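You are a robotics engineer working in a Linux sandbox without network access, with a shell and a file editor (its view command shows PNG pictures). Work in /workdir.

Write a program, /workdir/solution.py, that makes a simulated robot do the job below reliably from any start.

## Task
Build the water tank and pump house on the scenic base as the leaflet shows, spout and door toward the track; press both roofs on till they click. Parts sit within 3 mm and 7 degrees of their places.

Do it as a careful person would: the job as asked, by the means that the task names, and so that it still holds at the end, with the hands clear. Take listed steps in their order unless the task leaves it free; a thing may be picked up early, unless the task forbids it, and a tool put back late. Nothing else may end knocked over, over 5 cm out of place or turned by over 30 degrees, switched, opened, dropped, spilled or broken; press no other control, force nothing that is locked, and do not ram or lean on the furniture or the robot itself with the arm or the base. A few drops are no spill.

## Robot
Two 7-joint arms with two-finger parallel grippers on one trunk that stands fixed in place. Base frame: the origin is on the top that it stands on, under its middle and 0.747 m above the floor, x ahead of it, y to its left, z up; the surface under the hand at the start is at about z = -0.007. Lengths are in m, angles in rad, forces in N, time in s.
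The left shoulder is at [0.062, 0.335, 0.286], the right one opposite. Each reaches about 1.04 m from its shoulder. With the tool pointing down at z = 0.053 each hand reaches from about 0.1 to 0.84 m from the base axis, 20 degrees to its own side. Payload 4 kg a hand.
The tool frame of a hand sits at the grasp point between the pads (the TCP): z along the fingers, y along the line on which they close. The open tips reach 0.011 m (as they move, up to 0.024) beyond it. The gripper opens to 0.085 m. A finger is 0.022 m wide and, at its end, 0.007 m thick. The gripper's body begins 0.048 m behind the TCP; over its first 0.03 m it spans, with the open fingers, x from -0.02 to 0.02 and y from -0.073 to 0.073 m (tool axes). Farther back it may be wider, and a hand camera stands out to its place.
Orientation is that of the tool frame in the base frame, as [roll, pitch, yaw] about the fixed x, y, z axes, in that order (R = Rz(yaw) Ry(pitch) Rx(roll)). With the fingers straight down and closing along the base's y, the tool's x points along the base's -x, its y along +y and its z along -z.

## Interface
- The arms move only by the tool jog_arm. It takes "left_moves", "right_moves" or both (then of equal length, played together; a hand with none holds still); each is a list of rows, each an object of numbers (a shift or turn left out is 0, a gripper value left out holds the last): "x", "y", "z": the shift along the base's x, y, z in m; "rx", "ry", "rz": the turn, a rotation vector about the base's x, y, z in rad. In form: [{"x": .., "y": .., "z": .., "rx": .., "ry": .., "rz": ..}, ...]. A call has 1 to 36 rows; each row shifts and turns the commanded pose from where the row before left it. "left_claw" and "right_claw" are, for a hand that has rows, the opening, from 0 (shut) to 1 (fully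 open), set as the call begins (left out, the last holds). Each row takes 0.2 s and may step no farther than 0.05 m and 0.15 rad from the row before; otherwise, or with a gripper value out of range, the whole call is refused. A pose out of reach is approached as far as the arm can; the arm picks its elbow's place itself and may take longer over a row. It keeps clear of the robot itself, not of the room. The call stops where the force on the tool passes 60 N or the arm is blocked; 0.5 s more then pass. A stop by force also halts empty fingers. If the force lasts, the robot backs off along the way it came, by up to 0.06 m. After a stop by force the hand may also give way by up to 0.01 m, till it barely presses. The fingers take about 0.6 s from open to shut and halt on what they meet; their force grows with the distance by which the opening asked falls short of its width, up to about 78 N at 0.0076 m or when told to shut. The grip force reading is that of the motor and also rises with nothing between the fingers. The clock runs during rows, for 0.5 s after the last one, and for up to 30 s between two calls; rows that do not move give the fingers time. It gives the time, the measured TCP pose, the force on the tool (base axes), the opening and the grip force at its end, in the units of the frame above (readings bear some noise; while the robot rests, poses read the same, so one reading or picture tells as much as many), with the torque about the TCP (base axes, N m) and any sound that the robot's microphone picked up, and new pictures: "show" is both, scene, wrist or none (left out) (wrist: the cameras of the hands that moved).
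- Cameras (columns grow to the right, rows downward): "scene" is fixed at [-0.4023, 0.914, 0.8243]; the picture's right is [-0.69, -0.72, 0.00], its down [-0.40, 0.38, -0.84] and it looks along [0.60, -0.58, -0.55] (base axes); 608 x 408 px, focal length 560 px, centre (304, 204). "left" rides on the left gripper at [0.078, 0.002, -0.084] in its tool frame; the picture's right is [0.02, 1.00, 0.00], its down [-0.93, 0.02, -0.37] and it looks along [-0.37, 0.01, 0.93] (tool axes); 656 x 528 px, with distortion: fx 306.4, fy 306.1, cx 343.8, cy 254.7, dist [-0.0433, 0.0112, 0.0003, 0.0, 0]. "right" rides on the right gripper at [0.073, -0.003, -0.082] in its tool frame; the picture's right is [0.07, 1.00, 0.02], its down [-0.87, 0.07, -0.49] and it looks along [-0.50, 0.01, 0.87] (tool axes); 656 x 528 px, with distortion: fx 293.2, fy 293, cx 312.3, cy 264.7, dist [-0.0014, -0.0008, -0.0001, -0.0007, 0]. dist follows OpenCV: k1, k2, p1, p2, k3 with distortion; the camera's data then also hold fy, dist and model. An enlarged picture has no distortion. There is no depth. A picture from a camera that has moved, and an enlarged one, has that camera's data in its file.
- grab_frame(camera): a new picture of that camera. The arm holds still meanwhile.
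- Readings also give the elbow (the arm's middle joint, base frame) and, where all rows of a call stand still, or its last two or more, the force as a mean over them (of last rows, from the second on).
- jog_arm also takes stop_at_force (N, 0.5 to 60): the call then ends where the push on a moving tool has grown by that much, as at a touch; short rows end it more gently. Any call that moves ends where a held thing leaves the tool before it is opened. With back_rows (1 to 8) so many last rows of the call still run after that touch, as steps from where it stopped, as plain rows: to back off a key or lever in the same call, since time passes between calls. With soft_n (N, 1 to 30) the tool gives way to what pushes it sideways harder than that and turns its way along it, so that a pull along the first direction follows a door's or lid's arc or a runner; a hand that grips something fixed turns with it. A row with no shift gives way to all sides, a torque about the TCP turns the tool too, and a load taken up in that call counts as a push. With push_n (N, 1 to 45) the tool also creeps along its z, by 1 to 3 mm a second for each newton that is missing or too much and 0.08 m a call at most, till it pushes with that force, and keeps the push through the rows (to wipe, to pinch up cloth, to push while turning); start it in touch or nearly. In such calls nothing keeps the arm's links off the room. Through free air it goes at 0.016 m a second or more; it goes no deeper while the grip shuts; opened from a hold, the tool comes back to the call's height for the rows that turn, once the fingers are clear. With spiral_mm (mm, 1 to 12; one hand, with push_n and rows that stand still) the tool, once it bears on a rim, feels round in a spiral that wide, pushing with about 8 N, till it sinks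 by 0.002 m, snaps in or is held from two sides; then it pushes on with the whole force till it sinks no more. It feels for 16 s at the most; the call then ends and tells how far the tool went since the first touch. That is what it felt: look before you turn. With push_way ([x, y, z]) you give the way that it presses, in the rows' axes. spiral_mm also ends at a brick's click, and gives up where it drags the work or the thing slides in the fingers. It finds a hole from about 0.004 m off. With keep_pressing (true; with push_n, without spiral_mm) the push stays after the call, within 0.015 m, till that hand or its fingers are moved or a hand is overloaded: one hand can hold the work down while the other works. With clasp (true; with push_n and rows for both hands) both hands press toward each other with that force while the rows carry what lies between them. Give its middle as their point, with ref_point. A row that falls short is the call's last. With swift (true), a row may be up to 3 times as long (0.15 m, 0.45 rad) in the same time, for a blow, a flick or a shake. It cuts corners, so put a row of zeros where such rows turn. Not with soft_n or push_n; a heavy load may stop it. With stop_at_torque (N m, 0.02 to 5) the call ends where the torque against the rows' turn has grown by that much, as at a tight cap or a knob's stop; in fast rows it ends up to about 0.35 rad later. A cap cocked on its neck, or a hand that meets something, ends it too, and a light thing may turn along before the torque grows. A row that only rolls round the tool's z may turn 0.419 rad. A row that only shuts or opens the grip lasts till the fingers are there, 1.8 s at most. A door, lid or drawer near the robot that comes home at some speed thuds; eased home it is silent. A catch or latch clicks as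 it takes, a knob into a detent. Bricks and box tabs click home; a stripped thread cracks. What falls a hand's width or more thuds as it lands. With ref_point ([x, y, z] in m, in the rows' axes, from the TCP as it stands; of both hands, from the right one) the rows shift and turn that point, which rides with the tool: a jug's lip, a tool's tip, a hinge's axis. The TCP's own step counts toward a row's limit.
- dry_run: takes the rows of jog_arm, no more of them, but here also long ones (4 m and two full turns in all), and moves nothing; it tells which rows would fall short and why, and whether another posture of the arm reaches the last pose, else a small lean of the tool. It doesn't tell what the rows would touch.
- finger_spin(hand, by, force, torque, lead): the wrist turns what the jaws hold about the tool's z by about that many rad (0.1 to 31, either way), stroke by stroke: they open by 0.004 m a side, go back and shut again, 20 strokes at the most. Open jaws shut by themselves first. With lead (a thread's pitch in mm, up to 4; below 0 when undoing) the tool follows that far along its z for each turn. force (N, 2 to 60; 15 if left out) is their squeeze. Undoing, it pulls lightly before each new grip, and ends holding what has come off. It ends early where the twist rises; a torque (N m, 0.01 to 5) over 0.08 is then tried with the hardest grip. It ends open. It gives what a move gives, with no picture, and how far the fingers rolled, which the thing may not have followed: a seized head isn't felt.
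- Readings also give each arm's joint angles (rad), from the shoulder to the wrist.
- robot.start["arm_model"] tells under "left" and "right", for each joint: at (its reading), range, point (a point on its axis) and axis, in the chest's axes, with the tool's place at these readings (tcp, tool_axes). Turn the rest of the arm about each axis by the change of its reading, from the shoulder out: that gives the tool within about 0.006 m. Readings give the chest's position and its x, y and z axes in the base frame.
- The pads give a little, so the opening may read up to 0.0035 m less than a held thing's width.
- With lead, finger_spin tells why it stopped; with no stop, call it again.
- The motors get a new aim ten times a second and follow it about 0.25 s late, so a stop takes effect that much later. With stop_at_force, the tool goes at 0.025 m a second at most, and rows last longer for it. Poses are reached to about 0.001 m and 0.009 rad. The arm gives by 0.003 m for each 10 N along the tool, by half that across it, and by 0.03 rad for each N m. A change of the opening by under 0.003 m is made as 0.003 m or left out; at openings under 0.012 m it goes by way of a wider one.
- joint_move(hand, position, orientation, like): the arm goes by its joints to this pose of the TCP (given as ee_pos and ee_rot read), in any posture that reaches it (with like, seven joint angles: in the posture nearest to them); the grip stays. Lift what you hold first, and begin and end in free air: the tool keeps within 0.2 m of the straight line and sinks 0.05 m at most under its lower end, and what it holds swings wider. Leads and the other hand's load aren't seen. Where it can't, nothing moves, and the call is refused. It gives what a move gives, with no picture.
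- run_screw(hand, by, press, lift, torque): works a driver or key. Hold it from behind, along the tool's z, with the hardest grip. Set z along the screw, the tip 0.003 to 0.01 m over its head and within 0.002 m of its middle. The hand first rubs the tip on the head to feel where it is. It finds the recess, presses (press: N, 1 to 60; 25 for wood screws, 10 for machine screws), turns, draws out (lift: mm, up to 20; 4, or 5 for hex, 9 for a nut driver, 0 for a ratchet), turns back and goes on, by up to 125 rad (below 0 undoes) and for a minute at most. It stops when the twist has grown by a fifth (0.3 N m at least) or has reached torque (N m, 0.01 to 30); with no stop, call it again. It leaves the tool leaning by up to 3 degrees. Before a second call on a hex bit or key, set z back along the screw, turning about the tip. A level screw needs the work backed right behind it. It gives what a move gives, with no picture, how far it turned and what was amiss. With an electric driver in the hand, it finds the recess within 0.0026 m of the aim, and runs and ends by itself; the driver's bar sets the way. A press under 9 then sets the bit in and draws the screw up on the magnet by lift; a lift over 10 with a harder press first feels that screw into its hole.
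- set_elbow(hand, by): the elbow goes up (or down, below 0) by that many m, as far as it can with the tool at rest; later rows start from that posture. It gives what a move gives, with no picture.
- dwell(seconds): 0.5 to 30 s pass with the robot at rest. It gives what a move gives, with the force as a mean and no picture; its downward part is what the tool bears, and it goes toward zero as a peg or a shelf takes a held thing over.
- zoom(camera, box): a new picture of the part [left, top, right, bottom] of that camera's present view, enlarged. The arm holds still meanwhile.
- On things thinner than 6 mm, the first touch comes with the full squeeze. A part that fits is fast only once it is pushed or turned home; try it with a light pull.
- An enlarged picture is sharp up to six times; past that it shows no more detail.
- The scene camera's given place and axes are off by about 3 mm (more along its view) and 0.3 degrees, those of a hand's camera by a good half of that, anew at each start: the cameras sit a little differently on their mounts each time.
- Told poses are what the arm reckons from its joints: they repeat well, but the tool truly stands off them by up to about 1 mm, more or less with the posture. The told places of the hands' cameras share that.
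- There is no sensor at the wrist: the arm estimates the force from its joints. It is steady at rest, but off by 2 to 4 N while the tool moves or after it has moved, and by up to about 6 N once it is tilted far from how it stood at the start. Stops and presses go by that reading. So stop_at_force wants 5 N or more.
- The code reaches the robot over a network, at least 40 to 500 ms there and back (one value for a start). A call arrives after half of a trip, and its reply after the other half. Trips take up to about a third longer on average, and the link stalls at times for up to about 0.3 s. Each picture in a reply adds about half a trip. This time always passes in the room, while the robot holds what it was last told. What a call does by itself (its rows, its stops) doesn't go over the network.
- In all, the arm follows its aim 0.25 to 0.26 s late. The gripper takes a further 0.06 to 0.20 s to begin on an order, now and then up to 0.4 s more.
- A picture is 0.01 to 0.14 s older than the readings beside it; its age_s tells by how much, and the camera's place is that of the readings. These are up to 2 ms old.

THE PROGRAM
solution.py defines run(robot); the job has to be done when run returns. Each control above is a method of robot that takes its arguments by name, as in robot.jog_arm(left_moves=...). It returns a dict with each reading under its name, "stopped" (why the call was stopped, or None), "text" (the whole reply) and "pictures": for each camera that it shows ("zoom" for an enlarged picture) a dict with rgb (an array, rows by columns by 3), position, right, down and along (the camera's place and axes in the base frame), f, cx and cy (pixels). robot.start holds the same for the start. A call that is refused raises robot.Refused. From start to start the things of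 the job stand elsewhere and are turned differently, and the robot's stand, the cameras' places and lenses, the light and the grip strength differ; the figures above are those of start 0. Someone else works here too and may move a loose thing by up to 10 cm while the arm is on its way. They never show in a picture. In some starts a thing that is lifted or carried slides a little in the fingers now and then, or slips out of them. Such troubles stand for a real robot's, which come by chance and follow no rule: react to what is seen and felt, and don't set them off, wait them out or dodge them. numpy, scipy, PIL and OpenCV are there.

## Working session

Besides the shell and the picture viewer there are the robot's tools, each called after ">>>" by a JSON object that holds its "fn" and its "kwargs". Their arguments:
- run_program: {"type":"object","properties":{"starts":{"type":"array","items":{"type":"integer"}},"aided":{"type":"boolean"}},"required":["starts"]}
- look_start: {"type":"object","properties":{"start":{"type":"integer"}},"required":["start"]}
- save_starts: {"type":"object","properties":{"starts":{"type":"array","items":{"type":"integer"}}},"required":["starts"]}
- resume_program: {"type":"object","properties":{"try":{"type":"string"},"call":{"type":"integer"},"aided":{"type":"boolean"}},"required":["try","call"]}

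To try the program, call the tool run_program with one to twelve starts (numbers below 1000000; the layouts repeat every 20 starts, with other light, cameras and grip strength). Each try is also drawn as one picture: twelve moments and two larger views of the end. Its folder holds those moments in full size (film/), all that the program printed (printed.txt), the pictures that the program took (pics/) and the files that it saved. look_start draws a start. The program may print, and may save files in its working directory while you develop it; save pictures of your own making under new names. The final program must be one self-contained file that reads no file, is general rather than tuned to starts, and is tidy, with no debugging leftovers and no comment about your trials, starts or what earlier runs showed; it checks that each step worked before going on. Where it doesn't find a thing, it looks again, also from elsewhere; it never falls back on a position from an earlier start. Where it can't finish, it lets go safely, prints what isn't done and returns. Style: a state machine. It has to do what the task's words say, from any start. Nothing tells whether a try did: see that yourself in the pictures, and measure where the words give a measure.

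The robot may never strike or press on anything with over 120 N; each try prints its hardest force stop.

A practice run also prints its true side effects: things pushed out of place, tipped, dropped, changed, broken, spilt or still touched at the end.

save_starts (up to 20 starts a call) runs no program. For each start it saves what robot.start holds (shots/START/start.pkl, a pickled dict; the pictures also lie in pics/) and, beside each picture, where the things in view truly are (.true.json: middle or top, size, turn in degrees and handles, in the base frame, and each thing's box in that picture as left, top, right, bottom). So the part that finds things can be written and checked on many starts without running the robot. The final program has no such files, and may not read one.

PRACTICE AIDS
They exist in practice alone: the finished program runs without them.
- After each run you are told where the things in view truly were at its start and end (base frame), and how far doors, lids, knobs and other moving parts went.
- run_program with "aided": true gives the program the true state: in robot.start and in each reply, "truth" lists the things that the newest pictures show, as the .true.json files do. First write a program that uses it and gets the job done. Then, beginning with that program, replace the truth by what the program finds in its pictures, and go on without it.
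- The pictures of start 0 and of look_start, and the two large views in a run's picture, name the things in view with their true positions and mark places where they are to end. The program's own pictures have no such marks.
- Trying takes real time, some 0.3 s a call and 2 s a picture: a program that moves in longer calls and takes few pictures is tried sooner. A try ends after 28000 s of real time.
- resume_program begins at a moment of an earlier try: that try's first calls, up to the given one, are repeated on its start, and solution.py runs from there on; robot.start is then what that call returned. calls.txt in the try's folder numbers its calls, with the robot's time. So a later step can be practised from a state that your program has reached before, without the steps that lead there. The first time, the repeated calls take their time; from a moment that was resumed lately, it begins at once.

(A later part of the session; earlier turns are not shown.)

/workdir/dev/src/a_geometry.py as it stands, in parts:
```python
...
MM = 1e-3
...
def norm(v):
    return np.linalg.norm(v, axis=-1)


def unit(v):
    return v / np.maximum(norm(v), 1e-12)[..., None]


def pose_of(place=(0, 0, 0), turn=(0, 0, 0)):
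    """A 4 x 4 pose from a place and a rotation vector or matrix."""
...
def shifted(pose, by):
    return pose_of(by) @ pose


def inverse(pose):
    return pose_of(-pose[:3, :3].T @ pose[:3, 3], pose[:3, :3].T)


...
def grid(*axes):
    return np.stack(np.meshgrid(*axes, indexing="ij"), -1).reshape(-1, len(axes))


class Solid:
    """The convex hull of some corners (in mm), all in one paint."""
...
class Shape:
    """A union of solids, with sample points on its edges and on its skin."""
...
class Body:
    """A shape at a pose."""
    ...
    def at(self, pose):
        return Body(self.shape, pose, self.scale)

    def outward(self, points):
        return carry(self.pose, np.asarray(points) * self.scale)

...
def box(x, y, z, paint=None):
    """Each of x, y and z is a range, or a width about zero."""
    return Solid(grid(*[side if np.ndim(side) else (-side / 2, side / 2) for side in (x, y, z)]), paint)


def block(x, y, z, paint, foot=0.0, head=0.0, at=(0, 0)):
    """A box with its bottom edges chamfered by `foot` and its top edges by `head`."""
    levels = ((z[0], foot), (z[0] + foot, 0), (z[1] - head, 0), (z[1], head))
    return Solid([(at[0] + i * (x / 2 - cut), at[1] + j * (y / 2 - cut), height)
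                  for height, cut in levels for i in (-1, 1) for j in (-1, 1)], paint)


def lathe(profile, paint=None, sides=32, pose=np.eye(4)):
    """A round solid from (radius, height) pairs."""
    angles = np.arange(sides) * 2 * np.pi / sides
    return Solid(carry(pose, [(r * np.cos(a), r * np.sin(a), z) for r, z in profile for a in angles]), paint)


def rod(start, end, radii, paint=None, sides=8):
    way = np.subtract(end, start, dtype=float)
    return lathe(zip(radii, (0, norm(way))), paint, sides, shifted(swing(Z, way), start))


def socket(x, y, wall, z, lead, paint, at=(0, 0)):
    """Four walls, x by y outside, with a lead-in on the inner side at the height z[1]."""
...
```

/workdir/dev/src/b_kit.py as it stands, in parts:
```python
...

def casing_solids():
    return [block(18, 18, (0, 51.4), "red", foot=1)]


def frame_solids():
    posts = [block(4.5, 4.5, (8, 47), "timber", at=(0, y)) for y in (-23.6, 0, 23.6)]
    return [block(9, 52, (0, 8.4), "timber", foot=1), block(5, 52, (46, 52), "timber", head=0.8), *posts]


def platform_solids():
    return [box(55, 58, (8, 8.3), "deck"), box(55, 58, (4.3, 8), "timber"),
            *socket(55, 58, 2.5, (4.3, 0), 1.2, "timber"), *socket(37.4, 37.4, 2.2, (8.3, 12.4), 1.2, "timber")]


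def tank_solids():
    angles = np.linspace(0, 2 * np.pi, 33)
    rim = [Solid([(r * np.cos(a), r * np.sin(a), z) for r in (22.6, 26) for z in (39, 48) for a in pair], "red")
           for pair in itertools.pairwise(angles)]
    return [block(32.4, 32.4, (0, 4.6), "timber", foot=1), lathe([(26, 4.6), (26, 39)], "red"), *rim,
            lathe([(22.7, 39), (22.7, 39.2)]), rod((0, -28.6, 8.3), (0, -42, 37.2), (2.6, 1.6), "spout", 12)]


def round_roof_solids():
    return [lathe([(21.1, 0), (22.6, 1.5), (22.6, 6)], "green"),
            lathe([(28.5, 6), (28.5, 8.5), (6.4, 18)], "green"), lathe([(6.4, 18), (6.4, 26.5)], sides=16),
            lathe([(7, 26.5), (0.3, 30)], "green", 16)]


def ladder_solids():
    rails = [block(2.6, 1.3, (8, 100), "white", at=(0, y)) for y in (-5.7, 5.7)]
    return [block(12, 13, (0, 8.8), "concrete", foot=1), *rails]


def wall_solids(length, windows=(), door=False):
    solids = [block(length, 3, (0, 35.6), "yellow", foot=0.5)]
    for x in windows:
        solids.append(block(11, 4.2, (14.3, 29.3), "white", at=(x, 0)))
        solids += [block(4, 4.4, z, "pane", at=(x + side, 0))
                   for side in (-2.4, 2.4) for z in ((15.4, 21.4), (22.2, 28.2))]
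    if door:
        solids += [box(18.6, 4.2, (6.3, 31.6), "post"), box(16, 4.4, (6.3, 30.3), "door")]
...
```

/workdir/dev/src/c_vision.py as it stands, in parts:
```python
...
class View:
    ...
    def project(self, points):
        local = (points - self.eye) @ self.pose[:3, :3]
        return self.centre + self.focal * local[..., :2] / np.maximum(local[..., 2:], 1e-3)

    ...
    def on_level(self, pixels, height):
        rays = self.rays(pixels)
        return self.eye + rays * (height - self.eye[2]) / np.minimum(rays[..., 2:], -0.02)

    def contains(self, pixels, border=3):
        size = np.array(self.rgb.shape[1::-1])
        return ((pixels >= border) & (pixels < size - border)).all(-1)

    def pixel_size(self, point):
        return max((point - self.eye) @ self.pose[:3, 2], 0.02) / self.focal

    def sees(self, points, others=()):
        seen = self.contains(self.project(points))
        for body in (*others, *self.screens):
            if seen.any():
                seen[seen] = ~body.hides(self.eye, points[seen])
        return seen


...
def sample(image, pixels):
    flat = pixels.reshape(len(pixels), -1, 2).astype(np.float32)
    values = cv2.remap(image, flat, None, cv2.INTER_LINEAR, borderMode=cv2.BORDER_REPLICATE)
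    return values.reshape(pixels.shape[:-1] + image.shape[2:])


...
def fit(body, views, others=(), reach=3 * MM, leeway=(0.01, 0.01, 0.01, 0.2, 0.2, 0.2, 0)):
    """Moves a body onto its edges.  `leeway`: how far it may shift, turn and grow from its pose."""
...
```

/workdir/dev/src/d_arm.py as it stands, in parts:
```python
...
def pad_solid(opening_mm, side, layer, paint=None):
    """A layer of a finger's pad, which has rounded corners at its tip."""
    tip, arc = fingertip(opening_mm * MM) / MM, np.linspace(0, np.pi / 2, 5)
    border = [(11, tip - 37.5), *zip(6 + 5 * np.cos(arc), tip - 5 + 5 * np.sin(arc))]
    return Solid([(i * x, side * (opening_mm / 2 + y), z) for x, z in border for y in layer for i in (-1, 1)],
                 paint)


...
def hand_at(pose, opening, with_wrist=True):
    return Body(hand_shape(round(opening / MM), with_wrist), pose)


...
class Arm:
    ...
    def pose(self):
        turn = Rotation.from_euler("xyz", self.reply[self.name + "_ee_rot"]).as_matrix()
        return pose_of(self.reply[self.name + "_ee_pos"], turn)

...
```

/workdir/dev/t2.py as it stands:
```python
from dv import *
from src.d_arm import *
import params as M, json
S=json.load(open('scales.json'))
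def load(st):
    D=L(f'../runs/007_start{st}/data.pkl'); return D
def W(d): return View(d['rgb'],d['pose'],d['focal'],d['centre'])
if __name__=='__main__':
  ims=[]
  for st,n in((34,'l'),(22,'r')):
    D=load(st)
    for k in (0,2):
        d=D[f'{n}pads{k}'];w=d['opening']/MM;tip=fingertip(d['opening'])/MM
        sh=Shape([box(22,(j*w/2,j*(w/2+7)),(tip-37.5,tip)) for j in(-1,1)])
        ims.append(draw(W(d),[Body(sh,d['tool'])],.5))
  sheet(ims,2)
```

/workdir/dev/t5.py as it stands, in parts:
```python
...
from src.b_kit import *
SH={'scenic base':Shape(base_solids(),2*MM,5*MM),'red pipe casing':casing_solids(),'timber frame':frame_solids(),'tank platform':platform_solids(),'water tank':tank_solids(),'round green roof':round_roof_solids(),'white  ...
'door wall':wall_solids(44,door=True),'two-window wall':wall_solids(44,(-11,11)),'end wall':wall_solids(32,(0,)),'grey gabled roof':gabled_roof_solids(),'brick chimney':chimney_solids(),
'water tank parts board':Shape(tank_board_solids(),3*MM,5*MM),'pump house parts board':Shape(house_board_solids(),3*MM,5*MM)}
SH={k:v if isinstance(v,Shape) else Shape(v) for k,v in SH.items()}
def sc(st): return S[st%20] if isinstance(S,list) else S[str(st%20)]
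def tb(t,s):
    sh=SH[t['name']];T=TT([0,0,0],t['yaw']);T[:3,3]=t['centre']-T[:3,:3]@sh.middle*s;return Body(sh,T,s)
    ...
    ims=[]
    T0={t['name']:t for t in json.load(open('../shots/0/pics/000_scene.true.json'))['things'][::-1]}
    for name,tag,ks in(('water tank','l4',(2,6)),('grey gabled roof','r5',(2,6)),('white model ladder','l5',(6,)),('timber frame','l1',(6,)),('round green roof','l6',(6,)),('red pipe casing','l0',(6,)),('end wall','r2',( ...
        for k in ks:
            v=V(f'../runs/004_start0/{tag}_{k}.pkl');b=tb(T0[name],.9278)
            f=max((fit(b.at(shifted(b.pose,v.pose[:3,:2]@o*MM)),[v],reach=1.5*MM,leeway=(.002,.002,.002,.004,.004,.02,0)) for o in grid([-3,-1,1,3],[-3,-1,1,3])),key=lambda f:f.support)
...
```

```bash
cd /workdir/dev && python - <<'E'
s=open('src/b_kit.py').read()
a=s.index('def casing_solids')
s=s[:a]+'''def casing_solids():
    return [block(18.1, 18.1, (0, 51.4), "red", foot=0.8)]


def frame_solids():
    posts = [block(4.7, 4.4, (8, 47), "timber", at=(0, y)) for y in (-23.6, 0, 23.6)]
    return [block(9, 52, (0, 9), "timber", foot=0.8), block(5, 52, (46, 52), "timber", head=0.8), *posts]


def platform_solids():
    return [box(55, 58, (5, 8.4), "timber"), box(54.9, 57.9, (8, 8.45), "deck"),
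            *socket(55, 58, 2.4, (5, 0), 1.2, "timber"), *socket(37.5, 37.5, 2.2, (8.4, 12.4), 1.2, "timber")]


def tank_solids():
    angles = np.linspace(0, 2 * np.pi, 33)
    rim = [Solid([(r * np.cos(a), r * np.sin(a), z) for r in (23.2, 26.2) for z in (38, 48) for a in pair], "red")
           for pair in itertools.pairwise(angles)]
    return [block(32.4, 32.4, (0, 4.6), "timber", foot=0.8), lathe([(26.2, 4.6), (26.2, 38)], "red"), *rim,
            lathe([(23.1, 37), (23.1, 38.2)]), box(10, (-29.1, -24), (5.2, 11.2), "black"),
            rod((0, -28.8, 8.1), (0, -41.3, 37.2), (2.7, 1.8), "zinc", 12)]


def round_roof_solids():
    return [lathe([(21.2, 0), (22.7, 1.5), (22.7, 6)], "plug"),
            lathe([(28.5, 6), (28.5, 8.6), (6.4, 18.1)], "green"), lathe([(6.4, 18), (6.4, 26.6)], sides=16),
            lathe([(7, 26.6), (0.3, 30.1)], "green", 16)]


def ladder_solids():
    rails = [block(2.6, 1.4, (8, 100), "white", at=(0, y)) for y in (-5.8, 5.8)]
    return [block(12, 13, (0, 9), "concrete", foot=0.8), *rails]


def wall_solids(length, windows=(), door=False):
    solids = [block(length, 3, (0, 35.6), "yellow", foot=0.5)]
    for x in windows:
        solids.append(block(11, 4.1, (14.9, 29.9), "white", at=(x, 0)))
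        solids += [block(4, 4.35, z, "black", at=(x + side, 0))
                   for side in (-2.4, 2.4) for z in ((16, 22), (22.8, 28.8))]
    if door:
        solids += [box(19, 4.1, (6.6, 31.5), "post"), box(16.6, 4.35, (6.6, 30.3), "door")]
    return solids


def gabled_roof_solids():
    section = [(side * y, z) for y, z in ((22.6, 4.8), (22.6, 6.4), (0, 18.8)) for side in (-1, 1)]
    slopes = [Solid([(x, y, z - down) for x in (-29, 29) for y, z in ((0, 20.5), (eave, 7.4))
                     for down in (0, 1.7)], "slate") for eave in (-24.5, 24.5)]
    return [block(44, 32, (0, 4.8), "plug", foot=1.2), *slopes,
            Solid([(x, y, z) for x in (-28.1, 28.1) for y, z in section], "yellow"),
            box(13, 13, (12, 20.7), "concrete"), *socket(16.9, 16.9, 2.05, (12, 25.7), 1.2, "concrete")]


def chimney_solids():
    return [block(12, 12, (0, 20.8), "brick", foot=0.8), box(13.1, 13.1, (20.8, 22.8), "concrete"),
            box(6.8, 6.8, (22, 22.95), "black")]
'''
open('src/b_kit.py','w').write(s)
E
cat > common.py <<'E'
from t5 import *
def padcal(d):
    w=d['opening']/MM;v=W(d);sh=Shape([pad_solid(w,j,l,p) for j in(-1,1) for l,p in(((.07,1.65),'black'),((1.65,6.68),'zinc'))]);best=None
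    for o in grid([0],[-2,0,2],[-3,0,3]):
        T=d['tool']@pose_of(o*MM)
        f=fit(Body(sh,T),[v],reach=2*MM,leeway=(.003,)*3+(0,)*4)
        if best is None or f.support>best.support:best=f
    return -(inverse(d['tool'])@best.body.pose)[:3,3]
EXTRA={34:[('pump house parts board',[0.259,-0.268,0.001],-110)],22:[('water tank parts board',[0.274,0.339,0.007],-79)],30:[('water tank parts board',[0.294,0.31,0.004],-90)],45:[('pump house parts board',[0.259,-0.269,0.002],-102)]}
def survey(st):
    D=load(st);e={n:padcal(D[n+'pads0']) for n in 'lr'};VS={}
    for k,d in D.items():
        if k=='truth' or 'pads' in k: continue
        v=W(d);v.pose=shifted(v.pose,d['tool'][:3,:3]@e[k[0]]);v.screens=[hand_at(d['tool'],.085,False)];VS[k]=v
    return VS,D['truth']+[dict(name=n,centre=c,yaw=y,tilt=0) for n,c,y in EXTRA[st]],sc(st)
E
cat > t7.py <<'E'
from common import *
import collections
C=collections.defaultdict(list)
def feats(v):
    im=np.log(cv2.GaussianBlur(v.rgb.astype('f4'),(0,0),max(.8,.35*MM/v.pixel_size(v.on_level(np.array([328,263.]),.02))))+6)
    return np.dstack([im[...,0]-im[...,1],im[...,2]-im[...,1],im.mean(2)])
def collect(tag,b,v,others):
    sh=b.shape;P=b.outward(sh.skin_point);N=sh.skin_normal@b.pose[:3,:3].T
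    m=(unit(v.eye-P)*N).sum(1)>.25;m&=v.contains(v.project(P))
    if m.sum()<10:return
    m[m]=v.sees(P[m],[b]+others)
    if not m.any(): return
    F=sample(feats(v),v.project(P[m]))
    for p in set(sh.skin_paint[m]): 
        f=F[sh.skin_paint[m]==p];C[p].append((tag,f[np.random.permutation(len(f))[:200]]))
for st in(34,22,30,45):
    VS,T,s=survey(st);B=[(t,tb(t,s)) for t in T if t['name'] in SH and not t['tilt'] and not(st==30 and 'base' in t['name'])]
    for t,b in B:
        vs=[v for k,v in VS.items() if ('side' in k or 'base' in k) and v.contains(v.project(b.middle))]
        f=fit(b,vs,reach=1.5*MM,leeway=(.001,)*3+(0,0,.01,0))
        for v in vs: collect(st,f.body,v,[o for _,o in B if o is not b and norm(o.middle-b.middle)<.15 and o.radius<.1])
T0={t['name']:t for t in json.load(open('../shots/0/pics/000_scene.true.json'))['things'][::-1]}
for name,tag in(('red pipe casing','l0'),('timber frame','l1'),('tank platform','l3'),('water tank','l4'),('white model ladder','l5'),('round green roof','l6'),('door wall','r0'),('end wall','r2'),('brick chimney','r4'),('grey gabled roof','r5')):
    for k in (1,6):
        v=V(f'../runs/004_start0/{tag}_{k}.pkl');b=tb(T0[name],.9278)
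        f=max((fit(b.at(shifted(b.pose,v.pose[:3,:2]@o*MM)),[v],reach=1.5*MM,leeway=(.002,.002,.002,.004,.004,.02,0)) for o in grid([-2,0,2],[-2,0,2])),key=lambda f:f.support);collect(0,f.body,v,[])
for p,l in C.items():
    A=np.concatenate([f for _,f in l]);q=np.percentile(A,[16,50,84],0)
    print(f'{str(p):9}',q[1].round(2),((q[2]-q[0])/2).round(2),' '.join('(%.2f %.2f)'%tuple(np.median(np.concatenate([f for t,f in l if t==st]),0)[:2]) for st in(0,34,22,30,45) if any(t==st for t,_ in l)))
im=np.full((800,900,3),255,'u1')
for p,l in C.items():
    A=np.concatenate([f for _,f in l]);A=A[np.random.permutation(len(A))[:900]]
    for a,b,c in A:
        g=c-(a+b)/3;cv2.circle(im,(int(350+a*450),int(150-b*450)),1,tuple(float(x) for x in np.exp([g+b,g,g+a])-6),-1)
for p,l in C.items():
    a,b,_=np.median(np.concatenate([f for _,f in l]),0);cv2.putText(im,str(p),(int(350+a*450),int(150-b*450)),0,.45,(255,0,0),1)
cv2.imwrite('../pics/m.png',im);pickle.dump(dict(C),open('/tmp/C.pkl','wb'))
E
time python t7.py
```

```text
None      [-0.26 -0.15  3.72] [0.22 0.11 0.53] (-0.45 -0.08) (-0.34 -0.16) (-0.38 -0.11) (-0.39 -0.12) (-0.16 -0.29)
post      [ 0.3  -0.48  3.33] [0.15 0.19 0.52] (0.30 -0.56) (0.24 -0.36) (0.35 -0.38) (0.22 -0.57) (0.34 -0.54)
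concrete  [ 0.02 -0.16  4.56] [0.05 0.11 0.62] (0.03 -0.21) (0.01 -0.18) (0.06 -0.09) (0.01 -0.14) (0.01 -0.19)
grass     [-0.05 -0.69  4.37] [0.07 0.21 0.18] (-0.05 -0.62) (-0.01 -0.66) (-0.09 -0.93)
ballast   [ 0.04 -0.16  4.42] [0.05 0.09 0.38] (0.03 -0.15) (0.09 -0.09) (0.02 -0.22)
timber    [ 0.21 -0.31  3.61] [0.07 0.11 0.69] (0.17 -0.31) (0.23 -0.30) (0.24 -0.20) (0.24 -0.28) (0.17 -0.42)
red       [ 0.71 -0.22  3.43] [0.17 0.14 0.57] (0.74 -0.46) (0.66 -0.22) (0.77 -0.14) (0.60 -0.38) (0.85 -0.21)
black     [ 0.13 -0.3   3.66] [0.1  0.12 0.46] (0.01 -0.17) (0.09 -0.30) (0.25 -0.30) (0.14 -0.29) (0.11 -0.32)
zinc      [ 0.21 -0.44  4.02] [0.2  0.16 0.58] (0.27 -0.68) (0.15 -0.41) (0.23 -0.35) (0.10 -0.44) (0.28 -0.57)
white     [ 0.09 -0.3   4.52] [0.08 0.11 0.35] (0.05 -0.24) (0.09 -0.29) (0.20 -0.24) (0.10 -0.28) (0.06 -0.42)
yellow    [ 0.27 -0.64  4.1 ] [0.1  0.14 0.52] (0.25 -0.84) (0.22 -0.64) (0.38 -0.63) (0.26 -0.57) (0.27 -0.75)
door      [-0.38 -0.59  3.42] [0.19 0.08 0.29] (-0.59 -0.62) (-0.40 -0.52) (-0.33 -0.63) (-0.40 -0.59) (-0.34 -0.69)
brick     [ 0.42 -0.3   3.95] [0.11 0.07 0.29] (0.52 -0.25) (0.33 -0.37) (0.46 -0.34) (0.44 -0.26) (0.41 -0.25)
green     [-0.27 -0.31  4.08] [0.05 0.06 0.24] (-0.30 -0.30) (-0.30 -0.33) (-0.22 -0.23) (-0.25 -0.30) (-0.32 -0.38)
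wood      [ 0.15 -0.33  4.75] [0.07 0.08 0.28] (0.15 -0.40) (0.25 -0.23) (0.09 -0.31) (0.14 -0.36)
peg       [ 0.34 -0.44  3.68] [0.12 0.14 0.56] (0.31 -0.55) (0.47 -0.35) (0.30 -0.48) (0.33 -0.51)
deck      [ 0.16 -0.23  4.61] [0.04 0.1  0.21] (0.14 -0.23) (0.18 -0.22) (0.14 -0.41)
slate     [-0.02 -0.05  4.21] [0.03 0.05 0.21] (-0.03 -0.06) (0.02 0.02) (-0.03 -0.06) (-0.02 -0.05)
plug      [ 0.12 -0.27  3.32] [0.02 0.02 0.09] (0.12 -0.27)
real	0m17.138s
user	0m18.407s
sys	0m0.148s
```

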